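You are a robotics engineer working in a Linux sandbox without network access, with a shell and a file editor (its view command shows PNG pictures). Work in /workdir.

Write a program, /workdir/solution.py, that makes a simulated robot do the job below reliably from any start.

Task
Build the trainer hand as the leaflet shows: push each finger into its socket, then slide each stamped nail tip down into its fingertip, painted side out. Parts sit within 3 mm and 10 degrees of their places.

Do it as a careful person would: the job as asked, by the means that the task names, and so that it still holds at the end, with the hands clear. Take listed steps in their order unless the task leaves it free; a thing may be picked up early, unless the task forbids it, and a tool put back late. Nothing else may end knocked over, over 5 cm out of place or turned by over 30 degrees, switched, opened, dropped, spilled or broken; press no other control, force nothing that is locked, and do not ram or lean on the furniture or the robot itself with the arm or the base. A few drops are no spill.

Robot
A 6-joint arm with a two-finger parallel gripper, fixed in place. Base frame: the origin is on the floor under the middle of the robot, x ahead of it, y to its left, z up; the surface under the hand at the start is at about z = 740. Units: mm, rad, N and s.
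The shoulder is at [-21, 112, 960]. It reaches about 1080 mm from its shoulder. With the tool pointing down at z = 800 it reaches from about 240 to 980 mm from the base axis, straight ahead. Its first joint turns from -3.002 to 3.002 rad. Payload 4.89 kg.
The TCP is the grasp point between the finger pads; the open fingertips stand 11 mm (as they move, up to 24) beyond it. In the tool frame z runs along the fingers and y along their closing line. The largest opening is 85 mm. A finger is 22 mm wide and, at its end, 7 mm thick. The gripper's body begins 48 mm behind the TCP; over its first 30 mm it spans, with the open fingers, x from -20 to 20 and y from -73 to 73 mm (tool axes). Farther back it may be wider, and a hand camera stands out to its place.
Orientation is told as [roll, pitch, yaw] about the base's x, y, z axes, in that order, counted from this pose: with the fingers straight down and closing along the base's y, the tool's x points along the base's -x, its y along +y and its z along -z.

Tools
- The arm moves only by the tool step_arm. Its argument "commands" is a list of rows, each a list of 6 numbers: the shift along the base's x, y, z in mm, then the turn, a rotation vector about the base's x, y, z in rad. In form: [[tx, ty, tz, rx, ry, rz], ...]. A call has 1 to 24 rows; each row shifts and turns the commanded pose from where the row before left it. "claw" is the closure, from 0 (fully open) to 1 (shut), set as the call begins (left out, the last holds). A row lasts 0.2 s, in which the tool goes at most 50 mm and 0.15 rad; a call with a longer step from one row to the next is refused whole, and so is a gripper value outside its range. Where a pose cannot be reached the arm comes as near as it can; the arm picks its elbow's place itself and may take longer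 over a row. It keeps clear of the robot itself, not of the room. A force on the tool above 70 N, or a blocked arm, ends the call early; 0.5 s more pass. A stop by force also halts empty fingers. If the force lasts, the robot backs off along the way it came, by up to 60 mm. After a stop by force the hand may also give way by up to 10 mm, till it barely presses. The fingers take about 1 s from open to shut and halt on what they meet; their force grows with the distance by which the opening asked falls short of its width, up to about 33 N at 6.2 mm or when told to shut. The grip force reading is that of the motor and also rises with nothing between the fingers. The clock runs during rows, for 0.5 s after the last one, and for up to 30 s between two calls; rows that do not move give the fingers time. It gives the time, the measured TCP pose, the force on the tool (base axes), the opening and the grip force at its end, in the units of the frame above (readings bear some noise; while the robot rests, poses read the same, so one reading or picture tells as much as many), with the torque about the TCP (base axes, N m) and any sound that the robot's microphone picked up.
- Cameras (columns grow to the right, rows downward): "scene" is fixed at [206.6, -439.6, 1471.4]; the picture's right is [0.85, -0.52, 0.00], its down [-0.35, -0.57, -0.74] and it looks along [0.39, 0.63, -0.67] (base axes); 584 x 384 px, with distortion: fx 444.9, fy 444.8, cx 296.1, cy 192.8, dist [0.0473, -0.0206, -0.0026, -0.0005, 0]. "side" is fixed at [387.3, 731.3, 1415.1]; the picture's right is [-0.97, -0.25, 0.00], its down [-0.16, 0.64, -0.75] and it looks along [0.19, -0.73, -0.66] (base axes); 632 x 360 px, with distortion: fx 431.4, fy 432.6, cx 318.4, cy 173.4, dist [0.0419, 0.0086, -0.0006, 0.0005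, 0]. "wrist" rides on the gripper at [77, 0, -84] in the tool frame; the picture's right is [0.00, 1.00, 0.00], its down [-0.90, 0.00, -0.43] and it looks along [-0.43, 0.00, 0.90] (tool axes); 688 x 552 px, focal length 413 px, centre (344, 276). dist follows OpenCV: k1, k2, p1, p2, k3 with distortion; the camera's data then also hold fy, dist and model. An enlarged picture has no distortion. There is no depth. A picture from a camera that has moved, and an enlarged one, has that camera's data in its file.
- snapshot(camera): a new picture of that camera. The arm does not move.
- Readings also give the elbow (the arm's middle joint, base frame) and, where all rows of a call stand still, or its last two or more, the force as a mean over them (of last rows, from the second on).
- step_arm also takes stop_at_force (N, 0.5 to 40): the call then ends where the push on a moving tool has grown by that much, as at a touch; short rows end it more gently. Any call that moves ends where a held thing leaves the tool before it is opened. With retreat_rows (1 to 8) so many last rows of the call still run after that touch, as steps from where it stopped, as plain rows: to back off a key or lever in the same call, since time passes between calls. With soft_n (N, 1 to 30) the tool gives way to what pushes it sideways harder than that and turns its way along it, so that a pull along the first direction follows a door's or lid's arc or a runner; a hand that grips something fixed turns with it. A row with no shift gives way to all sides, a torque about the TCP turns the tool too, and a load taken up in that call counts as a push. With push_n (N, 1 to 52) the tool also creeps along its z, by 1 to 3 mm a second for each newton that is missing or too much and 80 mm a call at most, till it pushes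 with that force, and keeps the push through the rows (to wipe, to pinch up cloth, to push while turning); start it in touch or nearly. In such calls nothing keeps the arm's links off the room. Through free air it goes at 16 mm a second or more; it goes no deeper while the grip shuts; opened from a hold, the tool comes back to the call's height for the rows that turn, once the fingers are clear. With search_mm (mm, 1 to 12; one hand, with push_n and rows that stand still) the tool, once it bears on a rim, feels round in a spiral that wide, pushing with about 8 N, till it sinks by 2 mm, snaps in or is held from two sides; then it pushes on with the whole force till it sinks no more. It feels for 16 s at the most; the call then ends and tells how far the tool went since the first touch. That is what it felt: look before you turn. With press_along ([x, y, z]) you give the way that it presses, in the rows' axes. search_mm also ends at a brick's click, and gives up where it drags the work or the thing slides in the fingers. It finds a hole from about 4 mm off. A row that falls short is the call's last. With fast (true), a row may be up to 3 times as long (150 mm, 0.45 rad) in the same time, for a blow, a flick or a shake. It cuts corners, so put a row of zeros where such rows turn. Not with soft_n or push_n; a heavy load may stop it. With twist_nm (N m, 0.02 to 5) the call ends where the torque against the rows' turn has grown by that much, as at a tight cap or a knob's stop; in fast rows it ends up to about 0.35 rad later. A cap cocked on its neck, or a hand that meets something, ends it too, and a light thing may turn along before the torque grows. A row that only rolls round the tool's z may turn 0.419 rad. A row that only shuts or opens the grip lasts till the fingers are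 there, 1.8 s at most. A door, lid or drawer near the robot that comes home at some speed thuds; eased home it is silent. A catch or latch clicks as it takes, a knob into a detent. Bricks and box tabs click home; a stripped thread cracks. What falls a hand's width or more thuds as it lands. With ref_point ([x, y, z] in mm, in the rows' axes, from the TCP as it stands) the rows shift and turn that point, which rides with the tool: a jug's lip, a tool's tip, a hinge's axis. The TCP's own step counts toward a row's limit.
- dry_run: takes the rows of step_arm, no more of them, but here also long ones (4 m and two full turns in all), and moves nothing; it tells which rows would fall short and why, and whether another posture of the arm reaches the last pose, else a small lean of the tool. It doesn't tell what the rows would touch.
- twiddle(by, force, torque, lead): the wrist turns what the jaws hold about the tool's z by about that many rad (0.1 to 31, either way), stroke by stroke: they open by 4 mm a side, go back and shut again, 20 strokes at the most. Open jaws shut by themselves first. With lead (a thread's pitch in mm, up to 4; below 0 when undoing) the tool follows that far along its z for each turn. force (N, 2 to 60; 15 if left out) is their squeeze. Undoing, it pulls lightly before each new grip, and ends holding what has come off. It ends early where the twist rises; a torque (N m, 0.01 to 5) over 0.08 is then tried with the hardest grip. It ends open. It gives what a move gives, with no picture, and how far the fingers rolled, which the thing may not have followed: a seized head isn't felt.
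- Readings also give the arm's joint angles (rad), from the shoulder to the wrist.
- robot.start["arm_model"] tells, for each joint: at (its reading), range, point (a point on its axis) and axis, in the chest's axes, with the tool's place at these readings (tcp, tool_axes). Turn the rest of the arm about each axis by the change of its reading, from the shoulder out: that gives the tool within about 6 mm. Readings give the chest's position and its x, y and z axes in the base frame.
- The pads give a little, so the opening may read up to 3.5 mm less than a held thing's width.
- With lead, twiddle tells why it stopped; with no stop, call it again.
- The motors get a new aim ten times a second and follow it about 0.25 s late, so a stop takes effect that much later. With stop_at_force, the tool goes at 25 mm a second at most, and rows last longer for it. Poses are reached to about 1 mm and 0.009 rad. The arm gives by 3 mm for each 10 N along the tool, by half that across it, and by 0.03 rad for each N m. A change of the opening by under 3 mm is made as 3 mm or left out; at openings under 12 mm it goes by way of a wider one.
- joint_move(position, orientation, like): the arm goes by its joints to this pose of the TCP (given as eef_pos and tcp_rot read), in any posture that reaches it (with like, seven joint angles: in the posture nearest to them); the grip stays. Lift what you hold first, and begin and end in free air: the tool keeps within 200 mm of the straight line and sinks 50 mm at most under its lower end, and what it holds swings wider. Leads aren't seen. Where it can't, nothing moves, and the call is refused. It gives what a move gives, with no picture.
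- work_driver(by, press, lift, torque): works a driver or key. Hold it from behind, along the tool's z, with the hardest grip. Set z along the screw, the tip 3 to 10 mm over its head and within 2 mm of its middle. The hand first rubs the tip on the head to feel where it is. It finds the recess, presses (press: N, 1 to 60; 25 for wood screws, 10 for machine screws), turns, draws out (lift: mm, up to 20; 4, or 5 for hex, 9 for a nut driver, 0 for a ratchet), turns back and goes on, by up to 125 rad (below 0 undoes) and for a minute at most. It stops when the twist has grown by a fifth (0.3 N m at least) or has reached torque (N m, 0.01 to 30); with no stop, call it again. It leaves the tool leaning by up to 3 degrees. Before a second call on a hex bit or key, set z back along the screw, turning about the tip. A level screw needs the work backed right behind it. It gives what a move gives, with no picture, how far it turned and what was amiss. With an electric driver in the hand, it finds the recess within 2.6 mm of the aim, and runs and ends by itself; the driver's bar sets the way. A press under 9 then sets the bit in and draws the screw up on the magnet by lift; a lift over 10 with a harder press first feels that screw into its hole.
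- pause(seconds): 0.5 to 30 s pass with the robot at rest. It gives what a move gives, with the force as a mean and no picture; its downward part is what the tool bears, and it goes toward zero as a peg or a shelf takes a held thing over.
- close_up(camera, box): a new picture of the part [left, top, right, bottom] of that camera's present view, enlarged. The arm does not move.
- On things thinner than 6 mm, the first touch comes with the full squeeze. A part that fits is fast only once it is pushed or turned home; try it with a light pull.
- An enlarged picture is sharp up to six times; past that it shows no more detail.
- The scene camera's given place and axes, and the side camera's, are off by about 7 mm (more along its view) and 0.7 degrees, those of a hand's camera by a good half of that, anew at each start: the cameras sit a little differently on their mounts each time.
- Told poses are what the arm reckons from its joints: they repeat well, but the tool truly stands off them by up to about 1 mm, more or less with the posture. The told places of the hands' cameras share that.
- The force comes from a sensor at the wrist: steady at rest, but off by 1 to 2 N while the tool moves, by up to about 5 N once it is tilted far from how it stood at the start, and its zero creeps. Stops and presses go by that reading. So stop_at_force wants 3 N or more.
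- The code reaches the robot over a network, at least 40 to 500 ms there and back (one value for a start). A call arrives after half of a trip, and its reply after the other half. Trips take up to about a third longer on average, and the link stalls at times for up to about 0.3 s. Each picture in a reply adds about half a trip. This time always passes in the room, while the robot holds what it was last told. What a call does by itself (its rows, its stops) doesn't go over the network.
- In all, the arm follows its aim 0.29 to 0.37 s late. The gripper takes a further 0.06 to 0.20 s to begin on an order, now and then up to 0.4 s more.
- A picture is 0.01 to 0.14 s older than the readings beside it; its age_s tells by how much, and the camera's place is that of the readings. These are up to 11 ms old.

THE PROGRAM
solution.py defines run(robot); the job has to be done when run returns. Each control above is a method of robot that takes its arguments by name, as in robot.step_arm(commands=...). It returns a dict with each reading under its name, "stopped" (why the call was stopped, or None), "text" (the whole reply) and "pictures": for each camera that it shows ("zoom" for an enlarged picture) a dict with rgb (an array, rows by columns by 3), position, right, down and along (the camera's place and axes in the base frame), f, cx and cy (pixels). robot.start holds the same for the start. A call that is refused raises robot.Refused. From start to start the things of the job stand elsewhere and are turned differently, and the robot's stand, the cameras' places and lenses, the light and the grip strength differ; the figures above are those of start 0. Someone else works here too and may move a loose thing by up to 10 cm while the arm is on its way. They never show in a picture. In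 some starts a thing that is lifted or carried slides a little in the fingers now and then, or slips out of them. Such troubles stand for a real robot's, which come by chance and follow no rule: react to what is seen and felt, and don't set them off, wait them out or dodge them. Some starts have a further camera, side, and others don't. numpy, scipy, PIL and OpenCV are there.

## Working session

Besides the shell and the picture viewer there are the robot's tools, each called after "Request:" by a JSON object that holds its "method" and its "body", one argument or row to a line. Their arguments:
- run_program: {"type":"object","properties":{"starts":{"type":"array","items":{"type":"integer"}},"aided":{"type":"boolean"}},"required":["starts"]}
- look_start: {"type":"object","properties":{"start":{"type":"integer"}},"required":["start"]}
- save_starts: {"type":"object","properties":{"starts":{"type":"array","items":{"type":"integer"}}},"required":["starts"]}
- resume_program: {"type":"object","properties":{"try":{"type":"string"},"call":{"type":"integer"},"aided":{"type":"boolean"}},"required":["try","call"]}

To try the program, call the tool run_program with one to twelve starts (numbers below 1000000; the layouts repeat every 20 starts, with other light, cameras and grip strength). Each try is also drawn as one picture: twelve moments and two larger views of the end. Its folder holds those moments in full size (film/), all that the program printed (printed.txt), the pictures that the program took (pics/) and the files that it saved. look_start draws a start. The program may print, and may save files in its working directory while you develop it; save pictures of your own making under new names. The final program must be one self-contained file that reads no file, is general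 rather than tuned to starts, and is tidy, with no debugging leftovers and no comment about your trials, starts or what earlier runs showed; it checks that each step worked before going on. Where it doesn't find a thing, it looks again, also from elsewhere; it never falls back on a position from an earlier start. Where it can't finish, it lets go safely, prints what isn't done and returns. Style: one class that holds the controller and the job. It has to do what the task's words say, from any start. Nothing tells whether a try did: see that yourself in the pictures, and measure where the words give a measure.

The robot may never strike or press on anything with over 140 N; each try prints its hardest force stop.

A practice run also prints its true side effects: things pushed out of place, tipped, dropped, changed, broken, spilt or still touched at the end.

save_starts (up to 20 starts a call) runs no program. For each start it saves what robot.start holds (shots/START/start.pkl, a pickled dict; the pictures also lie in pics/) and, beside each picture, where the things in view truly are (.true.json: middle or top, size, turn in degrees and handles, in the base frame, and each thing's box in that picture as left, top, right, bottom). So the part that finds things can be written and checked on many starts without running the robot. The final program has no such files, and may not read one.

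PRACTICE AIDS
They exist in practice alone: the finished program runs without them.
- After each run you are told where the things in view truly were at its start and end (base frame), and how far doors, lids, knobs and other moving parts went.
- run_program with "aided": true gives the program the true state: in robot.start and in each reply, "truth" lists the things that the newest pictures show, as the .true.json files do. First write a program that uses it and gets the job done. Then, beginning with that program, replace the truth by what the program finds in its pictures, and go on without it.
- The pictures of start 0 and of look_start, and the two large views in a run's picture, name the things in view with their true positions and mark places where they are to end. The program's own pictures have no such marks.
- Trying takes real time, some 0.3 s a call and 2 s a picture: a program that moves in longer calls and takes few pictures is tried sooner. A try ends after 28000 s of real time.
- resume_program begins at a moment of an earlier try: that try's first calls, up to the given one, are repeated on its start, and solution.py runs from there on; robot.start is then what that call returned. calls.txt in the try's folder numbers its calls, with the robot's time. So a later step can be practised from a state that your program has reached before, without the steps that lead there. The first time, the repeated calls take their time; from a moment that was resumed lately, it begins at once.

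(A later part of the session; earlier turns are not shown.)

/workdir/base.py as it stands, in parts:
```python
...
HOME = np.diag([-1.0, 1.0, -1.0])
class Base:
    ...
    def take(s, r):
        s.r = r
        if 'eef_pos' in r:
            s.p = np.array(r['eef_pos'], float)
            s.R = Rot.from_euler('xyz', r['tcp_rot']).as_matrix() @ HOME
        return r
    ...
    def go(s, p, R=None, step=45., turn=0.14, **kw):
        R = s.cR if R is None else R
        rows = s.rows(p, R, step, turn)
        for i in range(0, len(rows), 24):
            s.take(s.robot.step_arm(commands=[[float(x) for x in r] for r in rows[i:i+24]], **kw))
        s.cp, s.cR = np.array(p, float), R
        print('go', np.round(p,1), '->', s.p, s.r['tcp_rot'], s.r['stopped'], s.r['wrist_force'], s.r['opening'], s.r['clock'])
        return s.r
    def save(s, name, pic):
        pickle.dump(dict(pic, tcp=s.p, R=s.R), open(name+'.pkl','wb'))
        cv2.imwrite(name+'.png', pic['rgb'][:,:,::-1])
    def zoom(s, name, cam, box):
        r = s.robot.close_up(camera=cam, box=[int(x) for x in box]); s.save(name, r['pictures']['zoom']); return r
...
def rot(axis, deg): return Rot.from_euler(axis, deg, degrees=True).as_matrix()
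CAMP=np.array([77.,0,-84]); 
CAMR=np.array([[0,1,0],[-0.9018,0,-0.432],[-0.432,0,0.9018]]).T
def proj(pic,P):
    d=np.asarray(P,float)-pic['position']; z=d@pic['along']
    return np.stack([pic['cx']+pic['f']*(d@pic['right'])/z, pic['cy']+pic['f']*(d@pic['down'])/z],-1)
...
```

View /workdir/w/m.png

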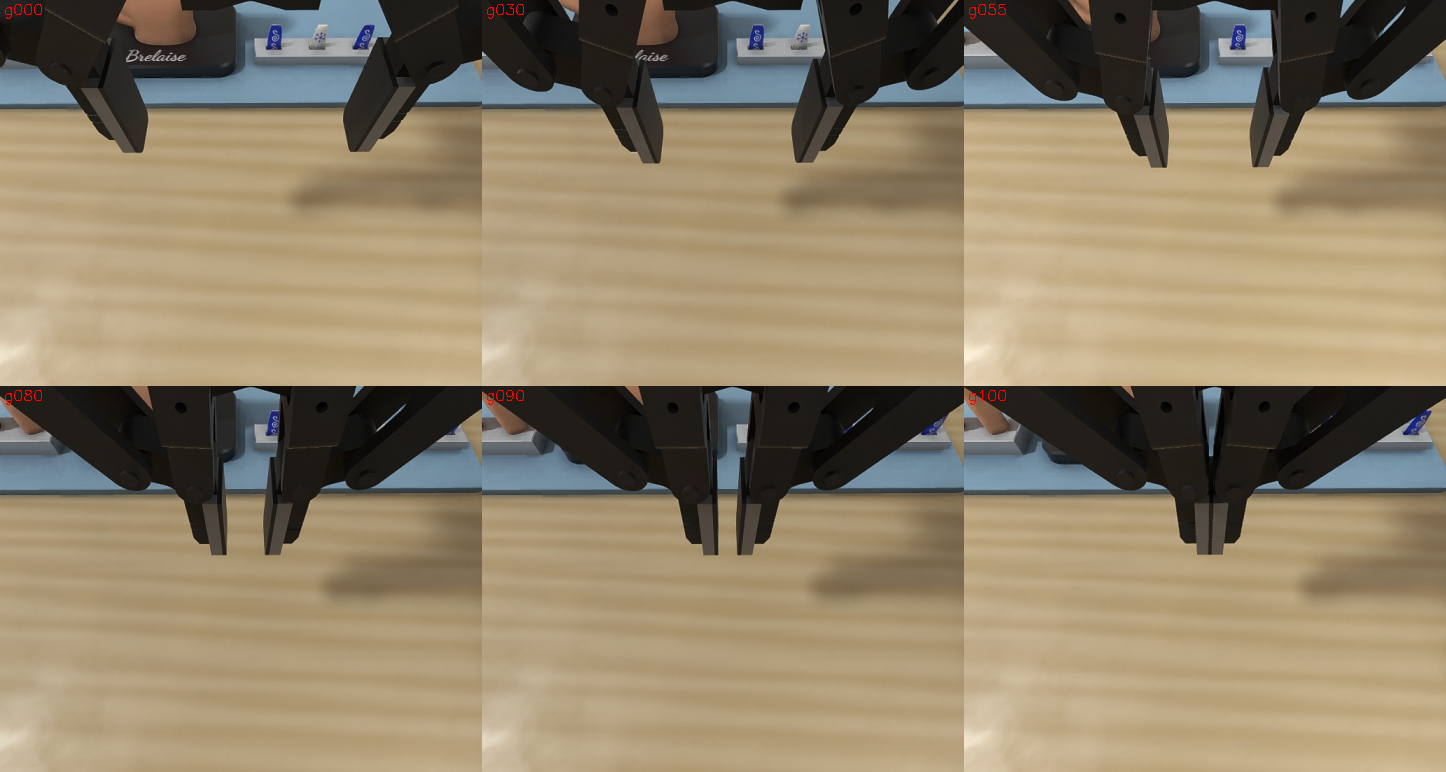

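View /workdir/w/m2.png

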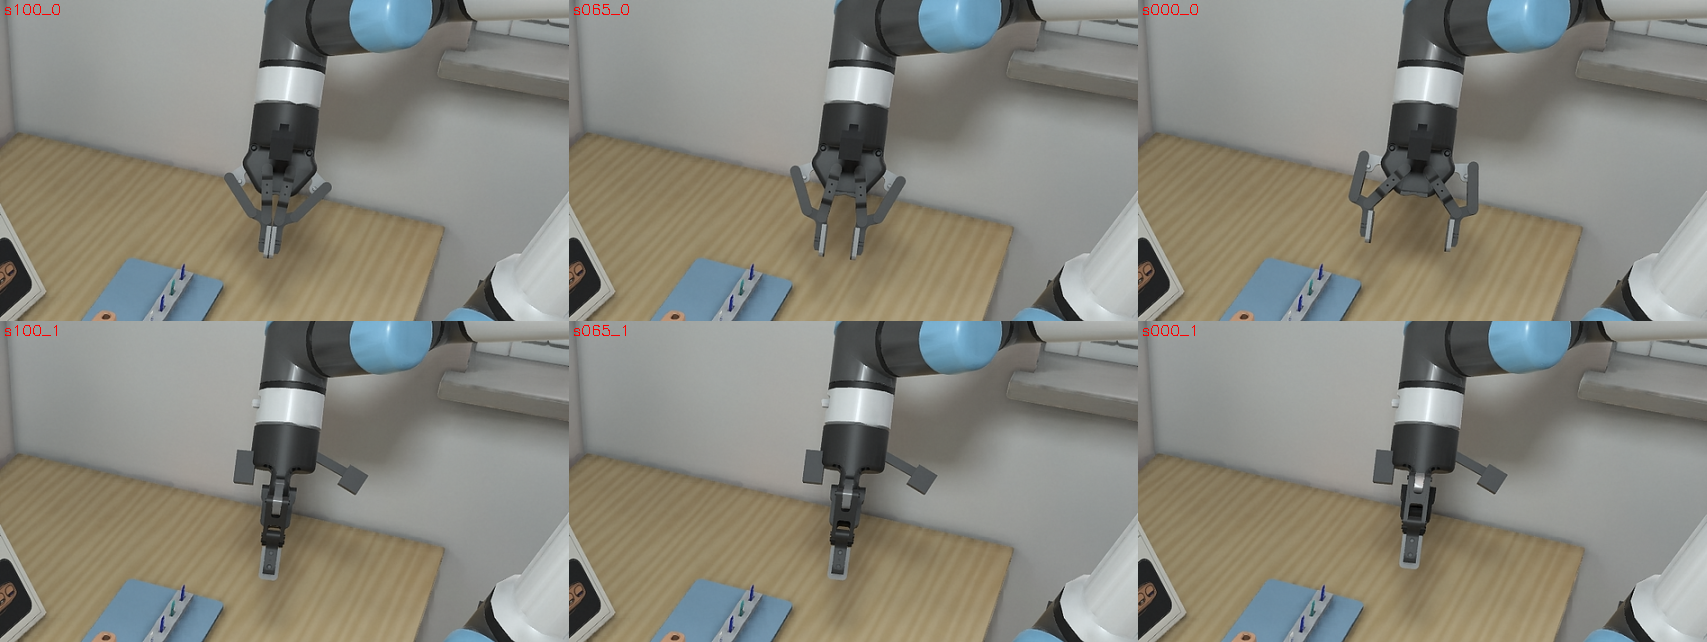

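```bash
cd /workdir; cat > off.py <<'EOF'
"""offline shape measuring"""
import numpy as np, cv2, pickle
from scipy.spatial.transform import Rotation as Rot
from scipy.optimize import least_squares
from scipy.ndimage import map_coordinates, gaussian_filter1d
def pose(R=np.eye(3), t=(0,0,0)):
    T=np.eye(4); T[:3,:3]=R; T[:3,3]=t; return T
def ex(v): return pose(Rot.from_rotvec(v[3:6]).as_matrix(), v[:3])
def ap(T,P): return np.asarray(P,float)@T[:3,:3].T+T[:3,3]
inv=np.linalg.inv
def load(f):
    p=pickle.load(open(f,'rb'))
    p['T']=pose(Rot.from_matrix(np.c_[p['right'],p['down'],p['along']]).as_matrix(),p['position'])
    p['img']=cv2.GaussianBlur(np.sqrt(p['rgb'].astype(np.float32)*255),(0,0),0.7)
    return p
def pr(p,Pc): return np.c_[p['cx']+p['f']*Pc[:,0]/Pc[:,2], p['cy']+p['f']*Pc[:,1]/Pc[:,2]]-0.5
def search(p,uv,n,rng):
    s=np.arange(-rng-1,rng+1.01,0.5)
    t=np.c_[-n[:,1],n[:,0]]
    prof=0
    for k in (-1.5,0,1.5):
        q=(uv[:,None]+s[None,:,None]*n[:,None]+k*t[:,None]).astype(np.float32)
        prof=prof+cv2.remap(p['img'],q[...,0],q[...,1],cv2.INTER_LINEAR,borderMode=cv2.BORDER_REPLICATE)/3
    g=np.linalg.norm(prof[:,2:]-prof[:,:-2],axis=2); s=s[1:-1]
    pk=(g[:,1:-1]>=g[:,:-2])&(g[:,1:-1]>=g[:,2:])
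    sc=np.where(pk,np.sqrt(g[:,1:-1])*np.exp(-0.5*(s[1:-1]/(0.7*rng))**2),0)
    i=sc.argmax(1)+1; r=np.arange(len(uv))
    a,b,c=g[r,i-1],g[r,i],g[r,i+1]
    d=s[i]+0.25*(a-c)/np.minimum(a-2*b+c,-1e-6)
    h,w=p['img'].shape[:2]
    ok=(sc.max(1)>0)&(b>2.5)&(uv[:,0]>3)&(uv[:,0]<w-4)&(uv[:,1]>3)&(uv[:,1]<h-4)
    return d,np.where(ok,np.minimum(b/10,1),0)
def along(poly,k=3,closed=True):
    poly=np.asarray(poly,float); a=poly; b=np.roll(poly,-1,0)
    if not closed: a,b=a[:-1],b[:-1]
    f=(np.arange(k)+1)/(k+1)
    return (a[:,None]+(b-a)[:,None]*f[None,:,None]).reshape(-1,3), np.repeat(b-a,k,0)
def gfit(x0,sig,views,fn,ranges,mu=None):
    """fn(x,i)->(P,T) in camera frame"""
    x=np.array(x0,float); mu=x.copy() if mu is None else mu; sig=np.array(sig,float)
    for rng in ranges:
        obs=[]
        for i,p in enumerate(views):
            P,T=fn(x,i); uv=pr(p,P); t=pr(p,P+1e-3*T)-uv; t/=np.linalg.norm(t,axis=1)[:,None]+1e-12
            n=np.c_[t[:,1],-t[:,0]]; r=max(2.0,rng*p['f']/np.median(P[:,2]))
            d,w=search(p,uv,n,r); obs.append((uv+d[:,None]*n,n,w,max(0.4,r/5)))
        def res(x):
            return np.concatenate([((pr(p,fn(x,i)[0])-o[0])*o[1]).sum(1)/o[3] for i,(p,o) in enumerate(zip(views,obs))])
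        W=np.concatenate([o[2] for o in obs]); r0=res(x)
        J=np.array([(res(x+np.eye(len(x))[k]*sig[k]*1e-3)-r0)/(sig[k]*1e-3) for k in range(len(x))]).T
        dx=np.zeros(len(x))
        for it in range(8):
            r=r0+J@dx; w=W/(1+r**2)**(1 if it<4 else 2)*0.3
            H=J.T@(J*w[:,None])+np.diag(1/sig**2)
            dx=np.linalg.solve(H,-J.T@(w*r0)-(x-mu)/sig**2)
        x=x+dx
    return x,np.sqrt(np.diag(inv(H))),(np.abs(r[W>0])<1.5).mean()
def draw(p,P,col=(0,255,0),im=None,s=1):
    if im is None: im=cv2.resize(p['rgb'][:,:,::-1],None,fx=s,fy=s,interpolation=cv2.INTER_CUBIC).copy()
    for u,v in (pr(p,P)+.5)*s-.5:
        if abs(u)<5000 and abs(v)<5000: cv2.circle(im,(int(u*16),int(v*16)),12,col,-1,cv2.LINE_AA,4)
    return im
def dee(r,flat):
    a=np.radians(np.arange(45,316,30)); R=r/np.cos(np.radians(15))
    pts=np.c_[R*np.cos(a),R*np.sin(a)]
    # cut at x=flat between vertex 45deg and 75deg
    p,q=pts[0],pts[1]; c=p+(q-p)*(flat-p[0])/(q[0]-p[0])
    pts[0]=c; pts[-1]=c*[1,-1]
    return pts
EOF
cat > w/cal1.py <<'EOF'
import sys; sys.path.insert(0,'/workdir')
from off import *
V=[load(f'/workdir/runs/005_start3/c{k:02d}.pkl') for k in range(17)]
# params: mount6, palm6, shape: pitch, r_out, flat_out, thumb y, thumb z, thumb x; per view 6
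def model(s):
    P=[];T=[]
    for c in [(0,-1.5*s[0],100),(0,-.5*s[0],100),(0,.5*s[0],100),(0,1.5*s[0],100),(s[5],s[3],s[4])]:
        d=dee(s[1],s[2]); a,b=along(np.c_[d,np.zeros(len(d))]+c); P.append(a);T.append(b)
    return np.vstack(P),np.vstack(T)
def fn(x,i):
    P,T=model(x[12:18]); M=inv(V[i]['T']@ex(x[18+6*i:24+6*i])@ex(x[:6]))@pose(t=(595,180,748))@ex(x[6:12])
    return ap(M,P),T@M[:3,:3].T
x0=np.r_[np.zeros(12),25,7.1,5.3,64,72,0,np.zeros(6*17)]
if __name__=='__main__':
    ims=[draw(V[i],fn(x0,i)[0]) for i in (0,1,2,5,12,14)]
    cv2.imwrite('/workdir/w/m.png',np.vstack([np.hstack(ims[:3]),np.hstack(ims[3:])])[::1,::1])
EOF
python3 w/cal1.py
```

```text
(no output)
```

View /workdir/w/m.png

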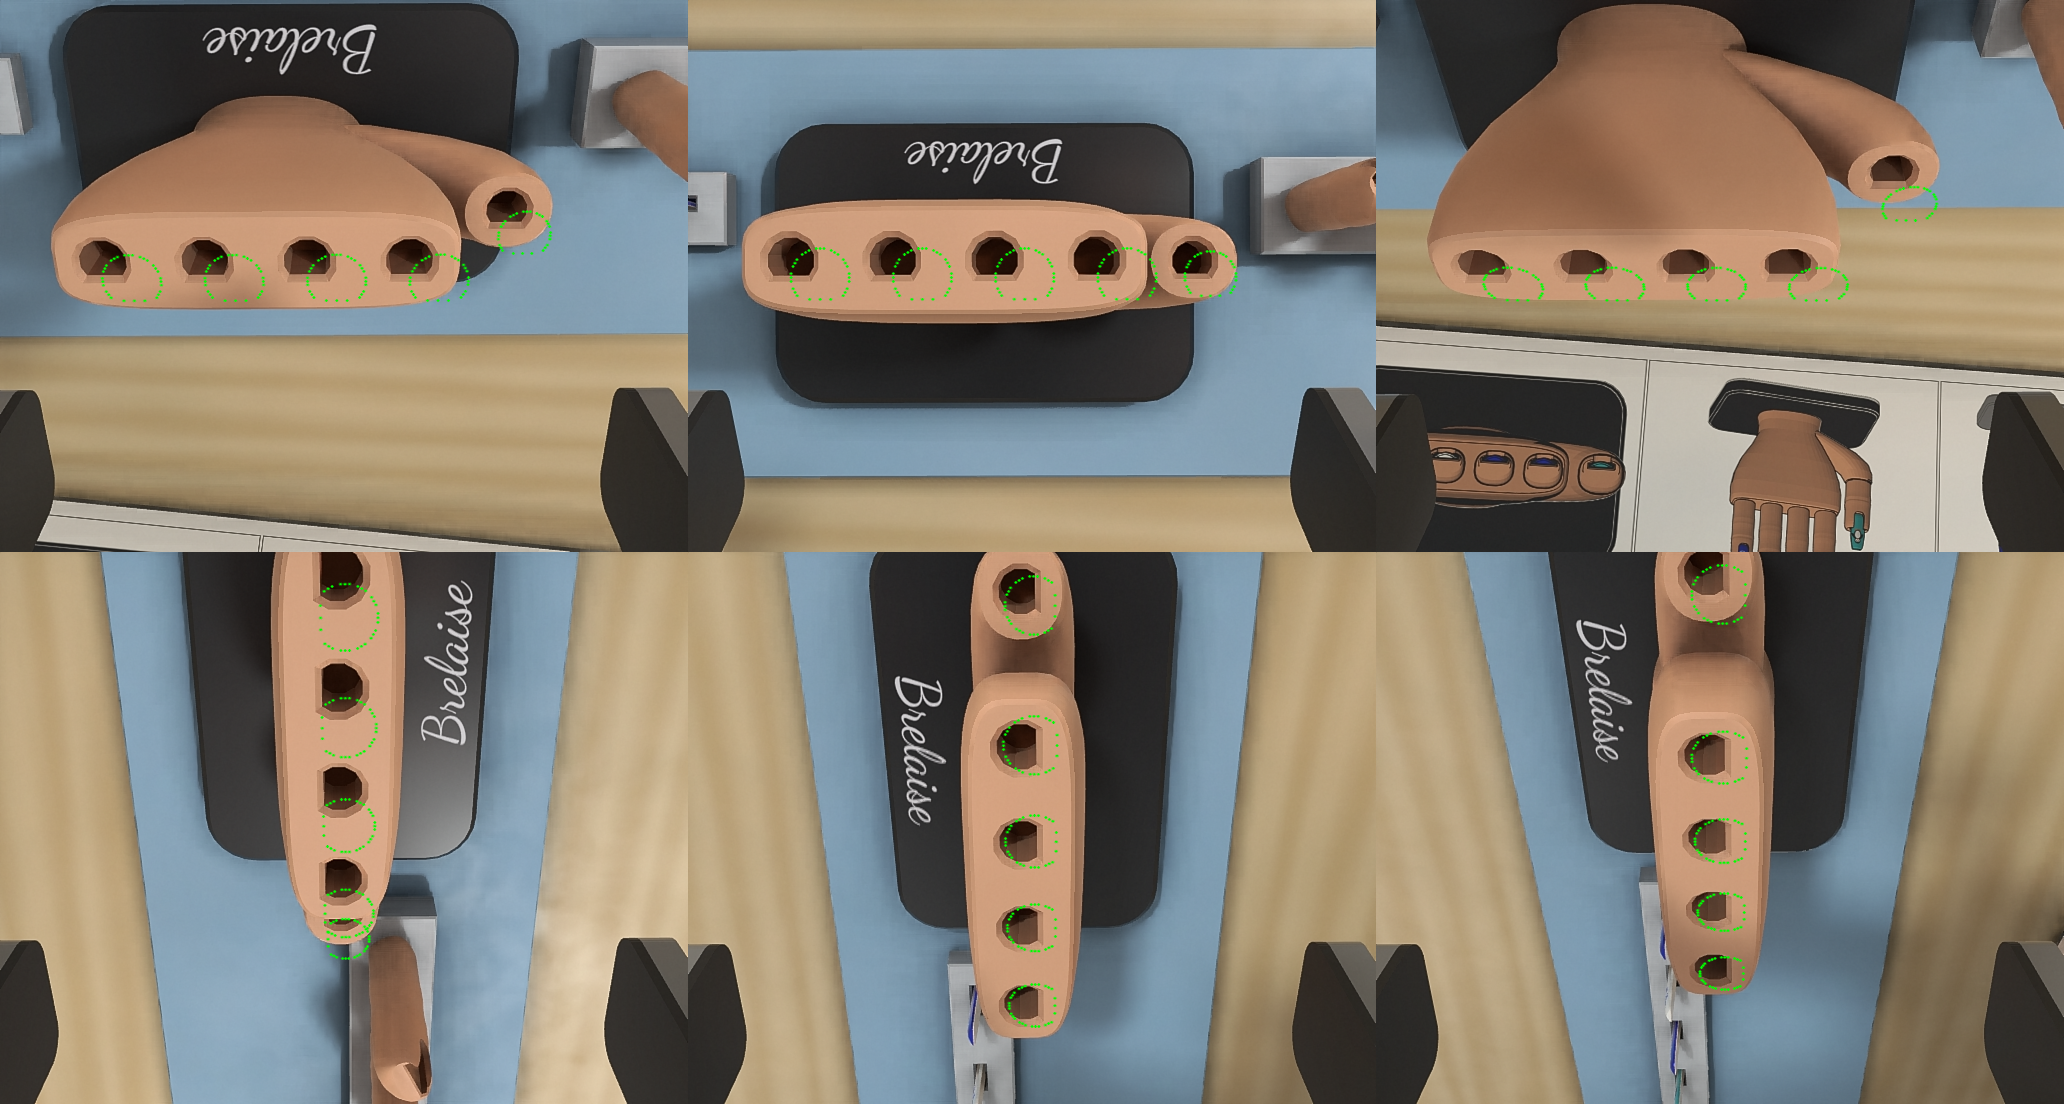

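```bash
cd /workdir; cat > w/cal2.py <<'EOF'
import sys; sys.path.insert(0,'/workdir'); sys.path.insert(0,'/workdir/w')
from cal1 import *
np.set_printoptions(precision=3,suppress=True,linewidth=160)
pts={0:{0:(103,260),3:(411,258),4:(508,209)},1:{0:(790-688,260),3:(1098-688,259),4:(1194-688,258)},2:{0:(1483-1376,266),3:(1789-1376,264),4:(1894-1376,171)},
5:{1:(342,686-552),3:(344,878-552)},12:{3:(1019-688,745-552),0:(1025-688,1003-552),4:(1022-688,592-552)}}
def r(y):
    x=x0.copy(); x[:6]=y[:6]; x[6:9]=y[6:9]; x[15:17]=y[9:11]; o=[y[:3]/4,y[3:6]/.007]
    for i,d in pts.items():
        M=inv(V[i]['T']@ex(x[:6]))@pose(t=(595,180,748))@ex(x[6:12])
        for k,uv in d.items():
            c=(0,(k-1.5)*25,100) if k<4 else (0,x[15],x[16])
            o.append(pr(V[i],ap(M,[c]))[0]-uv)
    return np.concatenate(o)
s=least_squares(r,np.r_[np.zeros(9),64,72]); print(s.x,np.abs(s.fun).max())
x=x0.copy(); x[:9]=s.x[:9]; x[15:17]=s.x[9:11]
sig=np.r_[[4]*3,[.01]*3,[3]*3,[1e-4,1e-4,.01],.3,.1,.1,2,2,.5,np.tile([.3,.3,.3,.0007,.0007,.0007],17)]
x,sd,q=gfit(x,sig,V,fn,[1,.7,.5,.4,.3,.3])
print('mount',x[:3],x[3:6]*1000,sd[:6]); print('palm',x[6:12],sd[6:12]); print('shape',x[12:18],q); print(x[18:].reshape(-1,6)*[1,1,1,1000,1000,1000])
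np.save('/workdir/w/cal3.npy',x)
EOF
python3 w/cal2.py
```

```text
[ 2.038  2.664  1.959 -0.005 -0.001  0.005 -1.091 -5.115 -1.805 67.201 67.581] 2.12424935894353
mount [ 2.626  2.953 -3.261] [-3.717 -1.148  4.069] [0.194 0.209 0.504 0.001 0.001 0.002]
palm [-0.821 -5.511 -0.502 -0.     0.    -0.001] [0.092 0.093 0.32  0.    0.    0.002]
shape [25.549  7.274  5.264 68.828 66.093 -0.03 ] 0.9570943075615973
[[-0.189 -0.117 -0.066  0.169 -0.227 -0.035]
 [-0.045 -0.084  0.107  0.17  -0.03  -0.206]
 [ 0.088 -0.155  0.017  0.102  0.114  0.151]
 [ 0.084  0.014  0.084 -0.059  0.11   0.04 ]
 [-0.032  0.038  0.015  0.1    0.1   -0.314]
 [ 0.023 -0.058 -0.273 -0.159  0.092 -0.067]
 [-0.097  0.165  0.086 -0.129 -0.15  -0.052]
 [-0.003 -0.027 -0.093 -0.041 -0.035  0.013]
 [ 0.067  0.204  0.031 -0.246  0.039  0.061]
 [-0.059  0.107 -0.003 -0.249  0.028 -0.281]
 [-0.164 -0.019 -0.003 -0.053 -0.306  0.329]
 [ 0.035 -0.098  0.069  0.131  0.078 -0.289]
 [-0.005  0.05  -0.034  0.018 -0.059  0.212]
 [-0.005 -0.128 -0.246  0.18   0.029  0.017]
 [ 0.154  0.071 -0.054 -0.087  0.1    0.098]
 [ 0.089 -0.113  0.169  0.251  0.139  0.094]
 [ 0.063  0.153  0.164 -0.094 -0.022  0.226]]
```

```bash
cd /workdir; cat > w/cal3.py <<'EOF'
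import sys; sys.path.insert(0,'/workdir')
from off import *
np.set_printoptions(precision=3,suppress=True,linewidth=160)
V=[load(f'/workdir/runs/005_start3/c{k:02d}.pkl') for k in range(17)]
xo=np.load('/workdir/w/cal3.npy')
names='pitch rout fout ty tz rin fin ch a b n'.split()
def sup(a,b,n,k):
    t=np.arange(k)*2*np.pi/k
    return np.c_[a*np.sign(np.cos(t))*np.abs(np.cos(t))**(2/n), b*np.sign(np.sin(t))*np.abs(np.sin(t))**(2/n)]
def model(s,i):
    P=[];T=[]
    for k,c in enumerate([(0,-1.5*s[0],100),(0,-.5*s[0],100),(0,.5*s[0],100),(0,1.5*s[0],100),(0,s[3],s[4])]):
        if k==4 and i in (5,6,7,8,9): continue
        d=dee(s[1],s[2]); a,b=along(np.c_[d,np.zeros(len(d))]+c); P.append(a);T.append(b)
        d=dee(s[5],s[6]); a,b=along(np.c_[d,np.zeros(len(d))-s[7]]+c)
        eye=V[i]['position']-[594.2,174.5,747.5]
        a0,b0=along(np.c_[dee(5.7,3.8),np.zeros(10)]+c); out=np.c_[b0[:,1],-b0[:,0],0*b0[:,0]]; out/=np.linalg.norm(out,axis=1)[:,None]
        e=eye-a0; e/=np.linalg.norm(e,axis=1)[:,None]
        vis=(e[:,2]-(e*out).sum(1))>0.3
        P.append(a[vis]);T.append(b[vis])
    return np.vstack(P),np.vstack(T)
NS=8
def fn(x,i):
    P,T=model(x[12:12+NS],i); M=inv(V[i]['T']@ex(x[12+NS+6*i:18+NS+6*i])@ex(x[:6]))@pose(t=(595,180,748))@ex(x[6:12])
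    return ap(M,P),T@M[:3,:3].T
x=np.r_[xo[:17],5.75,3.8,1.5,xo[18:]]
sig=np.r_[[4]*3,[.01]*3,[3]*3,[1e-4,1e-4,.01],.3,.1,.1,2,2,.1,.1,.2,np.tile([.15,.15,.15,.0005,.0005,.0005],17)]
x,sd,q=gfit(x,sig,V,fn,[.7,.5,.4,.3,.3])
print('mount',x[:3],x[3:6]*1000,sd[:6]); print('palm',x[6:12],sd[6:12]); print('shape',dict(zip(names,x[12:12+NS].round(3))),q)
np.save('/workdir/w/mount3.npy',x[:6])
# rectified views: top plane of palm, and base plate
def rect(p,M,z,xr,yr,s):
    X,Y=np.meshgrid(np.arange(xr[1],xr[0],-1/s),np.arange(yr[1],yr[0],-1/s),indexing='ij')
    uv=pr(p,ap(M,np.c_[X.ravel(),Y.ravel(),np.full(X.size,z)])).reshape(*X.shape,2).astype(np.float32)
    return cv2.remap(p['rgb'][:,:,::-1],uv[...,0],uv[...,1],cv2.INTER_CUBIC)
i=1;M=inv(V[i]['T']@ex(x[12+NS+6*i:18+NS+6*i])@ex(x[:6]))@pose(t=(595,180,748))@ex(x[6:12])
a=rect(V[1],M,100,(-20,20),(-60,90),8); b=rect(V[1],M,12,(-60,60),(-90,110),6)
cv2.imwrite('/workdir/w/m.png',np.vstack([a,b]))
EOF
python3 w/cal3.py
```

```text
mount [ 2.679  2.871 -3.475] [-4.119 -1.368  4.586] [0.134 0.134 0.288 0.    0.001 0.001]
palm [-0.843 -5.522 -0.494 -0.     0.    -0.002] [0.054 0.053 0.176 0.    0.    0.001]
shape {'pitch': np.float64(25.577), 'rout': np.float64(7.28), 'fout': np.float64(5.273), 'ty': np.float64(68.896), 'tz': np.float64(66.091), 'rin': np.float64(5.717), 'fin': np.float64(3.7), 'ch': np.float64(1.445)} 0.9761214014728855
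```

View /workdir/w/m.png

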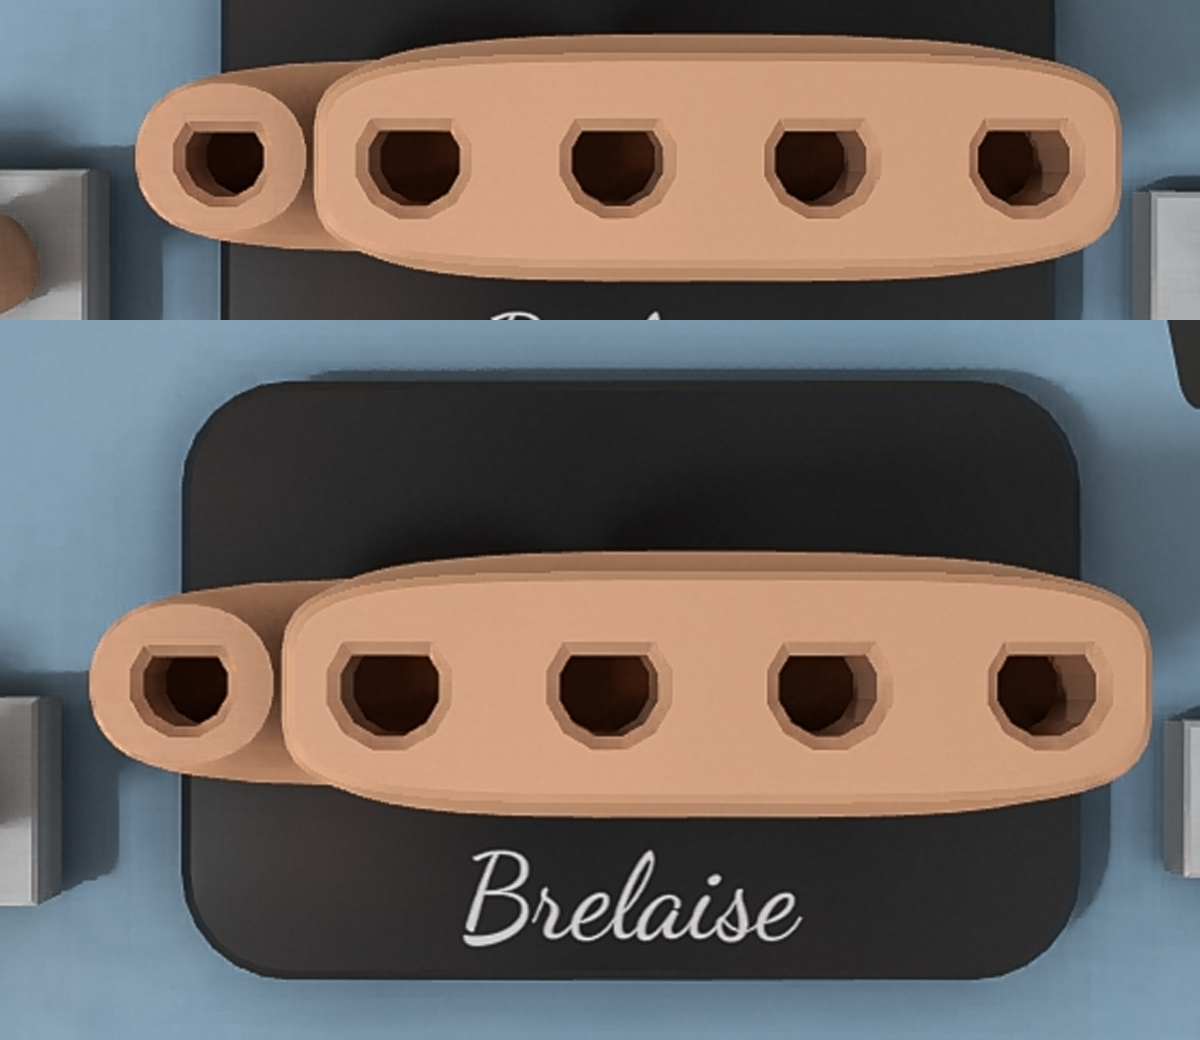

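```bash
cd /workdir; cat > w/pad1.py <<'EOF'
import sys; sys.path.insert(0,'/workdir')
from off import *
m=np.load('/workdir/w/mount3.npy')
np.set_printoptions(precision=3,suppress=True,linewidth=160)
# nominal mount from data
Ms=[]
import glob
for f in glob.glob('/workdir/runs/005_start3/[cg]*.pkl'):
    p=load(f); Ms.append(inv(pose(p['R'],p['tcp']))@p['T'])
Ms=np.array(Ms); print(Ms.mean(0),Ms.std(0))
MOUNT=pose(Rot.from_matrix(Ms.mean(0)[:3,:3]).as_matrix(),Ms.mean(0)[:3,3]); print(np.degrees(np.arctan2(-MOUNT[0,2],MOUNT[2,2])))
np.save('/workdir/w/MOUNT.npy',MOUNT)
def tip(w): return 11+np.sqrt(57.5**2-(w/2-5.7)**2)-44
ims=[]
for g,w in (('000',85.1),('080',17.2)):
    p=load(f'/workdir/runs/005_start3/g{g}.pkl'); M=inv(MOUNT@ex(m)); P=[]
    for s in (-1,1):
        for y in (w/2,w/2+7):
            P.append(along([(11,s*y,tip(w)),(-11,s*y,tip(w)),(-11,s*y,tip(w)-37.5),(11,s*y,tip(w)-37.5)],12)[0])
    im=draw(p,ap(M,np.vstack(P)),s=4)
    im=(255*(im/255.)**0.6).astype(np.uint8)
    ims.append(im[1280:1900,380:1000] if g=='000' else im[1220:1840,1080:1700])
cv2.imwrite('/workdir/w/m.png',np.hstack(ims))
EOF
python3 w/pad1.py
```

```text
[[ -0.001  -0.903  -0.43   76.937]
 [  1.     -0.001  -0.001  -0.332]
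 [  0.     -0.43    0.903 -84.734]
 [  0.      0.      0.      1.   ]] [[0.001 0.001 0.001 0.469]
 [0.    0.001 0.001 0.476]
 [0.001 0.001 0.001 0.261]
 [0.    0.    0.    0.   ]]
25.476917910618187
```

View /workdir/w/m.png

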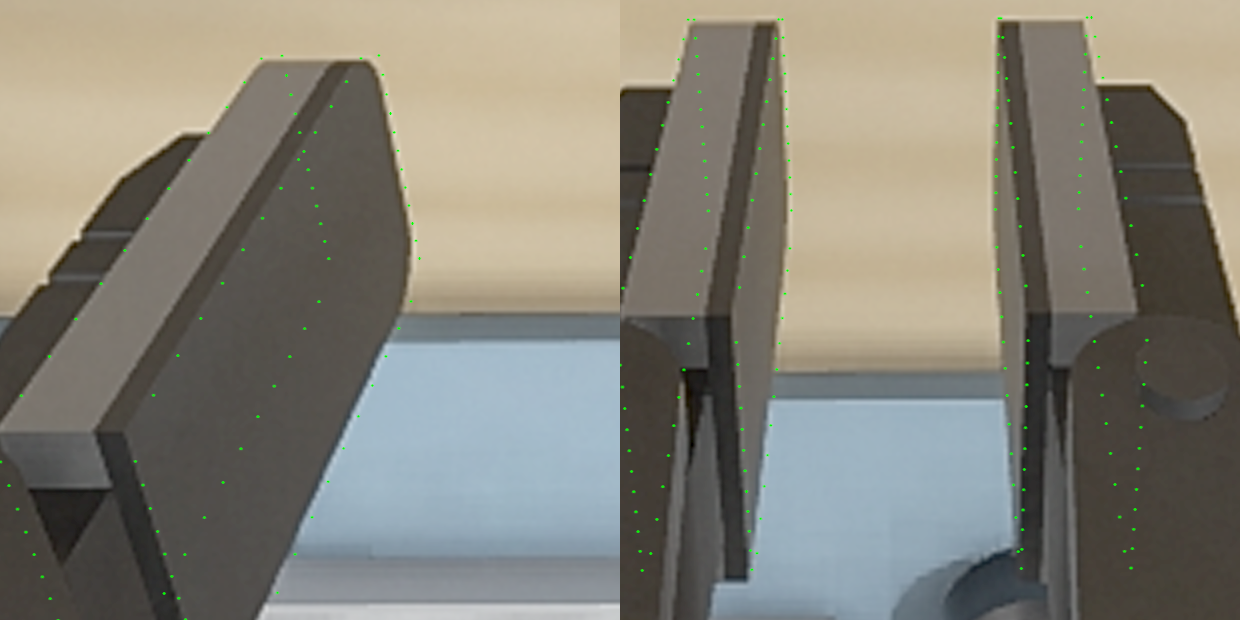

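```bash
cd /workdir; python3 - <<'EOF'
from off import *
np.set_printoptions(precision=2,suppress=True,linewidth=160)
H=np.diag([-1.,1,-1])
for i in range(20):
    s=pickle.load(open(f'shots/{i}/start.pkl','rb')); p=s['pictures']['wrist']
    T=pose(Rot.from_matrix(np.c_[p['right'],p['down'],p['along']]).as_matrix(),p['position'])
    M=inv(pose(Rot.from_euler('xyz',s['tcp_rot']).as_matrix()@H,s['eef_pos']))@T
    am=s['arm_model']
    M2=inv(pose(np.array(am['tool_axes']).T,np.array(am['tcp'])+s['chest position']))@T
    print(i,M[:3,3],M2[:3,3],np.degrees(np.arctan2(-M[0,2],M[2,2])).round(2),p['f'],p['cx'],p['cy'],p.get('dist'),s['chest position'],round(s['pictures']['scene']['f']),s['pictures']['scene']['position'])
EOF
cat base.py > solution.py; cat >> solution.py <<'EOF'
def run(robot):
    b = Base(robot)
    def st(tag,r): 
        print(tag,r.get('eef_pos'),r.get('tcp_rot'),r.get('wrist_force'),r.get('clock'),[ (np.round(p['position']-Rot.from_matrix(np.c_[p['right'],p['down'],p['along']]).as_matrix()@CAMR.T@CAMP,2),np.round(Rot.from_matrix(np.c_[p['right'],p['down'],p['along']]@CAMR.T@HOME).as_euler('xyz'),4)) for p in r['pictures'].values()])
    b.go([560, 181, 1000],rot('z',90)@HOME)
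    for k in range(2): st('snap',robot.snapshot(camera='wrist'))
    st('pause',robot.pause(seconds=1))
    for d in [(0,0,-40),(0,0,-20),(0.3,0,0),(0.3,0,0),(0.3,0,0),(-0.3,0,0),(-0.3,0,0),(0,.5,0),(0,.5,0),(0,-.5,0),(0,0,-10),(0,0,-10),(0,0,10),(0,0,0)]:
        b.go(b.cp+d)
        st('   pause',robot.pause(seconds=0.5))
    st('zoom',robot.close_up(camera='wrist',box=[0,0,100,100]))
    r=robot.close_up(camera='wrist',box=[0,0,60,200]); print(r['text'],r['pictures']['zoom']['rgb'].shape)
    r=robot.close_up(camera='wrist',box=[10.5,10.2,40,40]); print(r['text'],r['pictures']['zoom']['rgb'].shape,r['pictures']['zoom']['cx'],r['pictures']['zoom']['f'])
    r=robot.dry_run(commands=[[0,300,-100,0,0,0],[0,0,0,1.1,0,0],[0,0,0,-2.2,0,0],[900,0,0,0,0,0]]); print(r)
EOF
```

```text
0 [ 77.7    0.47 -84.3 ] [ 77.83   0.32 -84.66] 25.6 413.0 344.0 276.0 None [-0.0, 0.0, 959.9] 445 [ 206.6 -439.6 1471.4]
1 [ 77.4   -0.87 -84.7 ] [ 77.18  -0.48 -84.63] 25.41 413.0 344.0 276.0 None [-0.1, -0.0, 960.0] 509 [  71.8  675.1 1755.6]
2 [ 76.1   1.  -84.9] [ 76.26   0.93 -84.65] 25.52 413.0 344.0 276.0 None [0.0, -0.0, 960.1] 484 [ 305.8  678.8 1548.5]
3 [ 77.27  -0.5  -84.65] [ 77.35  -0.48 -84.76] 25.52 413.0 344.0 276.0 None [0.1, 0.1, 959.9] 509 [  99.8 -284.8 1446. ]
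4 [ 76.3  -0.5 -84.7] [ 76.43  -0.42 -84.58] 25.37 413.0 344.0 276.0 None [0.1, -0.0, 960.1] 504 [ 248.2 -501.6 1493.3]
5 [ 76.1    0.95 -84.7 ] [ 76.13   0.89 -84.77] 25.4 413.0 344.0 276.0 None [-0.0, 0.0, 960.0] 509 [  78.7  487.8 1389.4]
6 [ 77.4  -0.3 -84.9] [ 77.34  -0.26 -84.85] 25.56 413.0 344.0 276.0 None [-0.0, 0.2, 960.0] 475 [ 313.   591.9 1458.8]
7 [ 77.2  -1.  -84.5] [ 77.24  -0.7  -84.55] 25.5 413.0 344.0 276.0 None [0.1, 0.0, 960.0] 509 [ 399.4  511.6 1622.1]
8 [ 76.   -0.3 -84.7] [ 75.68  -0.02 -84.72] 25.5 413.0 344.0 276.0 None [-0.2, 0.0, 960.0] 456 [ 468.   627.1 1364.3]
9 [ 76.1    0.27 -84.4 ] [ 76.01   0.11 -84.29] 25.45 413.0 344.0 276.0 None [-0.1, 0.0, 960.2] 509 [  57.   788.9 1603.6]
10 [ 77.33   0.27 -84.65] [ 77.4    0.19 -84.39] 25.42 413.0 344.0 276.0 None [-0.1, 0.1, 960.1] 509 [  -4.6 -472.5 1817.4]
11 [ 76.    0.4 -84.5] [ 76.12   0.6  -84.68] 25.5 413.0 344.0 276.0 None [-0.1, 0.1, 960.1] 458 [  41.9  713.8 1333.1]
12 [ 76.63  -0.4  -84.65] [ 76.72  -0.43 -84.68] 25.42 413.0 344.0 276.0 None [-0.0, -0.1, 959.9] 466 [ 381.2  793.6 1403.6]
13 [ 76.77   0.82 -84.55] [ 76.84   0.68 -84.37] 25.53 413.0 344.0 276.0 None [0.2, 0.0, 960.2] 509 [ 336.7  884.1 1641.7]
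14 [ 77.5  -0.3 -84.8] [ 77.78  -0.53 -84.73] 25.44 413.0 344.0 276.0 None [0.3, 0.1, 960.0] 509 [-207.9  656.5 1554.2]
15 [ 75.8    0.15 -84.5 ] [ 75.98   0.43 -84.72] 25.51 413.0 344.0 276.0 None [-0.0, -0.1, 960.0] 509 [ 244.4  760.3 1837.5]
16 [ 76.2   0.  -84.6] [ 76.03  -0.1  -84.57] 25.5 413.0 344.0 276.0 None [-0.2, 0.0, 959.9] 447 [ 246.5 -402.  1481.3]
17 [ 77.4  -1.1 -84.6] [ 77.19  -0.94 -84.81] 25.41 413.0 344.0 276.0 None [-0.1, 0.0, 960.0] 509 [ 135.2  592.9 1354.8]
18 [ 77.5  -0.6 -84.7] [ 77.47  -0.72 -84.72] 25.44 413.0 344.0 276.0 None [-0.0, 0.0, 960.0] 489 [ 546.1  731.8 1433.8]
19 [ 76.2    0.45 -84.5 ] [ 76.25   0.34 -84.25] 25.5 413.0 344.0 276.0 None [0.0, 0.1, 960.2] 509 [ 299.1  580.2 1414.7]
```

Request:
{"method": "run_program", "body": {
  "starts": [3]
}}

```text
start 3: the program ran to its end; ended at 40 s after 36 calls; force stops 0; side effects: none; picture: runs/006_start3/film.png
truly, at the start (base frame, mm): trainer long finger middle [575.0, 464.0, 798.0], turned -76.0 degrees; trainer thumb middle [615.0, 440.0, 758.0], turned -162.0 degrees; trainer medium finger middle [575.0, 380.0, 791.0], turned -112.0 degrees; trainer little finger middle [575.0, 338.0, 784.0], turned -82.0 degrees; trainer medium finger middle [575.0, 296.0, 791.0], turned -65.0 degrees; blue swirl nail tip middle [573.0, 69.0, 765.0], turned -90.0 degrees; white snowflake nail tip middle [573.0, 27.0, 765.0], turned -90.0 degrees; blue swirl nail tip middle [573.0, -15.0, 765.0], turned -90.0 degrees; teal penguin nail tip middle [573.0, -57.0, 765.0], turned -90.0 degrees; blue swirl nail tip middle [573.0, -99.0, 765.0], turned -90.0 degrees; trainer palm middle [595.0, 181.0, 798.0], turned -90.0 degrees; blue parts board middle [595.0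, 180.0, 752.0], turned -90.0 degrees; trainer hand leaflet middle [877.0, 197.0, 873.0], turned -98.0 degrees
truly, at the end (base frame, mm): trainer long finger middle [575.0, 464.0, 798.0], turned -76.0 degrees; trainer thumb middle [615.0, 440.0, 758.0], turned -162.0 degrees; trainer medium finger middle [575.0, 380.0, 791.0], turned -112.0 degrees; trainer little finger middle [575.0, 338.0, 784.0], turned -82.0 degrees; trainer medium finger middle [575.0, 296.0, 791.0], turned -65.0 degrees; blue swirl nail tip middle [573.0, 69.0, 765.0], turned -90.0 degrees; white snowflake nail tip middle [573.0, 27.0, 765.0], turned -90.0 degrees; blue swirl nail tip middle [573.0, -15.0, 765.0], turned -90.0 degrees; teal penguin nail tip middle [573.0, -57.0, 765.0], turned -90.0 degrees; blue swirl nail tip middle [573.0, -99.0, 765.0], turned -90.0 degrees; trainer palm middle [595.0, 181.0, 798.0], turned -90.0 degrees; blue parts board middle [595.0, 180.0, 752.0], turned -90.0 degrees; trainer hand leaflet middle [877.0, 197.0, 873.0], turned -98.0 degrees
1.0, 181.1, 939.3] [-0.002, -0.002, 1.571] [0.2, 0.0, 0.2] 15.0 []
go [560.9 181.  940. ] -> [561.  181.1 939.3] [-0.002, -0.002, 1.571] None [0.3, 0.0, -0.1] 85.1 16.1
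   pause [561.0, 181.1, 939.3] [-0.002, -0.002, 1.571] [0.0, -0.3, 0.0] 17.3 []
go [560.6 181.  940. ] -> [561.  181.1 939.3] [-0.002, -0.002, 1.571] None [0.2, -0.1, 0.0] 85.1 18.4
   pause [561.0, 181.1, 939.3] [-0.002, -0.002, 1.571] [0.1, -0.1, 0.3] 19.6 []
go [560.3 181.  940. ] -> [561.  181.1 939.3] [-0.002, -0.002, 1.571] None [0.0, 0.0, 0.2] 85.1 20.7
   pause [561.0, 181.1, 939.3] [-0.002, -0.002, 1.571] [0.1, 0.0, 0.3] 22.0 []
go [560.3 181.5 940. ] -> [560.3 181.9 939.5] [-0.002, -0.002, 1.571] None [0.2, -0.2, 0.3] 85.1 23.0
   pause [560.3, 181.9, 939.5] [-0.002, -0.002, 1.571] [0.3, -0.2, 0.2] 24.3 []
go [560.3 182.  940. ] -> [560.3 181.9 939.5] [-0.002, -0.002, 1.571] None [0.3, -0.1, 0.3] 85.1 25.4
   pause [560.3, 181.9, 939.5] [-0.002, -0.002, 1.571] [0.3, -0.1, 0.2] 26.6 []
go [560.3 181.5 940. ] -> [560.3 181.9 939.5] [-0.002, -0.002, 1.571] None [0.3, -0.3, 0.3] 85.1 27.7
   pause [560.3, 181.9, 939.5] [-0.002, -0.002, 1.571] [0.4, -0.2, 0.1] 28.9 []
go [560.3 181.5 930. ] -> [560.1 181.9 928.8] [-0.002, -0.002, 1.571] None [0.0, -0.4, -0.1] 85.1 30.0
   pause [560.1, 181.9, 929.1] [-0.002, -0.002, 1.571] [-0.2, -0.5, -0.1] 31.2 []
go [560.3 181.5 920. ] -> [560.4 181.8 919.7] [-0.002, -0.002, 1.571] None [0.1, -0.2, 0.2] 85.1 32.3
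   pause [560.3, 181.8, 919.7] [-0.002, -0.002, 1.571] [0.0, -0.1, 0.3] 33.5 []
go [560.3 181.5 930. ] -> [560.3 181.7 929. ] [-0.002, -0.002, 1.571] None [0.1, -0.5, -0.2] 85.1 34.6
   pause [560.3, 181.7, 929.0] [-0.002, -0.002, 1.571] [-0.1, -0.5, -0.3] 35.9 []
go [560.3 181.5 930. ] -> [560.3 181.7 929. ] [-0.002, -0.002, 1.571] None [0.0, -0.6, -0.2] 85.1 36.9
   pause [560.3, 181.7, 929.0] [-0.002, -0.002, 1.571] [-0.1, -0.5, -0.3] 38.2 []
zoom None None None None [(array([560.  , 181.13, 929.44]), array([-2.6000e-03,  8.0000e-04,  1.5697e+00]))]
2.76 times; it has an f, cx and cy of its own (552, 688, 3)
16.00 times; it has an f, cx and cy of its own (552, 688, 3) 5444.0 6607.3
{'stopped': None, 'text': 'would fall short: row 4 (row 4: joint 3 at its end (1 is at the shoulder); short by 851.0 mm and 0.0 rad; no clear posture reaches the last pose from here)', 'would fall short': 'row 4 (row 4: joint 3 at its end (1 is at the shoulder); short by 851.0 mm and 0.0 rad; no clear posture reaches the last pose from here)', 'pictures': {}}
```

```bash
cd /workdir; sed 's/array//g' runs/006_start3/printed.txt | head -14 | cut -c1-200
```

```text
go [ 560  181 1000] -> [559.8 181.9 999.7] [-0.005, -0.002, 1.575] None [0.3, -0.4, 0.1] 85.1 3.2
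snap None None None None [(([559.62, 181.25, 999.97]), ([-5.9000e-03,  5.0000e-04,  1.5705e+00]))]
snap None None None None [(([559.68, 181.17, 999.98]), ([-5.8000e-03,  3.0000e-04,  1.5696e+00]))]
pause [559.9, 181.7, 999.5] [-0.005, -0.002, 1.571] [0.2, -0.4, 0.1] 5.7 []
go [560. 181. 960.] -> [559.7 181.  959.1] [-0.002, -0.002, 1.571] None [0.1, -0.2, -0.1] 85.1 6.8
   pause [559.5, 181.0, 959.4] [-0.002, -0.002, 1.571] [-0.1, -0.2, -0.2] 8.0 []
go [560. 181. 940.] -> [559.7 180.9 939.3] [-0.002, -0.002, 1.571] None [0.3, -0.3, 0.2] 85.1 9.1
   pause [559.7, 180.9, 939.4] [-0.002, -0.002, 1.571] [0.4, 0.0, 0.2] 10.3 []
go [560.3 181.  940. ] -> [559.7 180.9 939.4] [-0.002, -0.002, 1.571] None [0.3, -0.2, 0.2] 85.1 11.4
   pause [559.7, 180.9, 939.4] [-0.002, -0.002, 1.571] [0.4, -0.3, 0.2] 12.7 []
go [560.6 181.  940. ] -> [561.  181.1 939.2] [-0.002, -0.002, 1.571] None [0.2, 0.0, 0.2] 85.1 13.7
   pause [561.0, 181.1, 939.3] [-0.002, -0.002, 1.571] [0.2, 0.0, 0.2] 15.0 []
go [560.9 181.  940. ] -> [561.  181.1 939.3] [-0.002, -0.002, 1.571] None [0.3, 0.0, -0.1] 85.1 16.1
   pause [561.0, 181.1, 939.3] [-0.002, -0.002, 1.571] [0.0, -0.3, 0.0] 17.3 []
```

```bash
cd /workdir
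cat base.py > solution.py; cat >> solution.py <<'EOF'
def run(robot):
    b = Base(robot)
    def claw(c):
        b.take(robot.step_arm(commands=[[0]*6],claw=c)); print('claw',c,b.r['opening'],b.r['grasp_force'],b.r['clock'])
    def far(name,P,h=50):
        for cam in ('scene','side'):
            u,v=proj(robot.start['pictures'][cam],P); b.zoom(name+'_'+cam,cam,[u-h,v-h*.6,u+h,v+h*.6])
    def down(n,dz,lim):
        for k in range(n):
            r=b.take(robot.step_arm(commands=[[0,0,-dz,0,0,0],[0]*6,[0]*6])); b.cp=b.cp-[0,0,dz]
            print('  ',b.cp[2],r['eef_pos'],r['wrist_force'],r['ft_torque'],r['opening'],r['stopped'],[l for l in r['text'].split('\n') if 'sound' in l or 'heard' in l or 'click' in l])
            if r['wrist_force'][2]>lim: break
    R=rot('z',90-22)@HOME
    b.go([575,380,960],R,claw=0.6)
    b.go([575,380,834-20+24.4],R,step=25)
    b.zoom('f_pre','wrist',[244,260,444,460])
    claw(1)
    b.go([575,380,880],R,step=10)
    b.go([575,380,980],R)
    R=rot('z',90)@HOME
    b.go([595,213.3,838.4+100+6],R)
    b.zoom('f_hand','wrist',[244,220,444,440])
    far('f_hand',[595,213,880])
    b.go([595,213.3,838.4+100+1],R)
    down(22,1,38)
    b.take(robot.step_arm(commands=[[0,0,4,0,0,0]])); b.cp=b.cp+[0,0,4]; print(b.p,b.r['wrist_force'])
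    claw(0.6)
    b.go([595,213.3,1000],R)
    b.zoom('f_done','wrist',[244,180,444,400])
    b.go([573,-15,1000],R,claw=0.85)
    b.go([573,-15,782-12+24.4],R,step=25)
    b.zoom('n_pre','wrist',[284,290,404,410])
    claw(1)
    b.go([573,-15,830],R,step=10)
    b.go([573,-15,1000],R)
    b.go([590.5,213.3,920+22+24.4+5],R)
    b.zoom('n_hand','wrist',[284,250,404,410])
    far('n_hand',[595,213,930])
EOF
```

```text
(no output)
```

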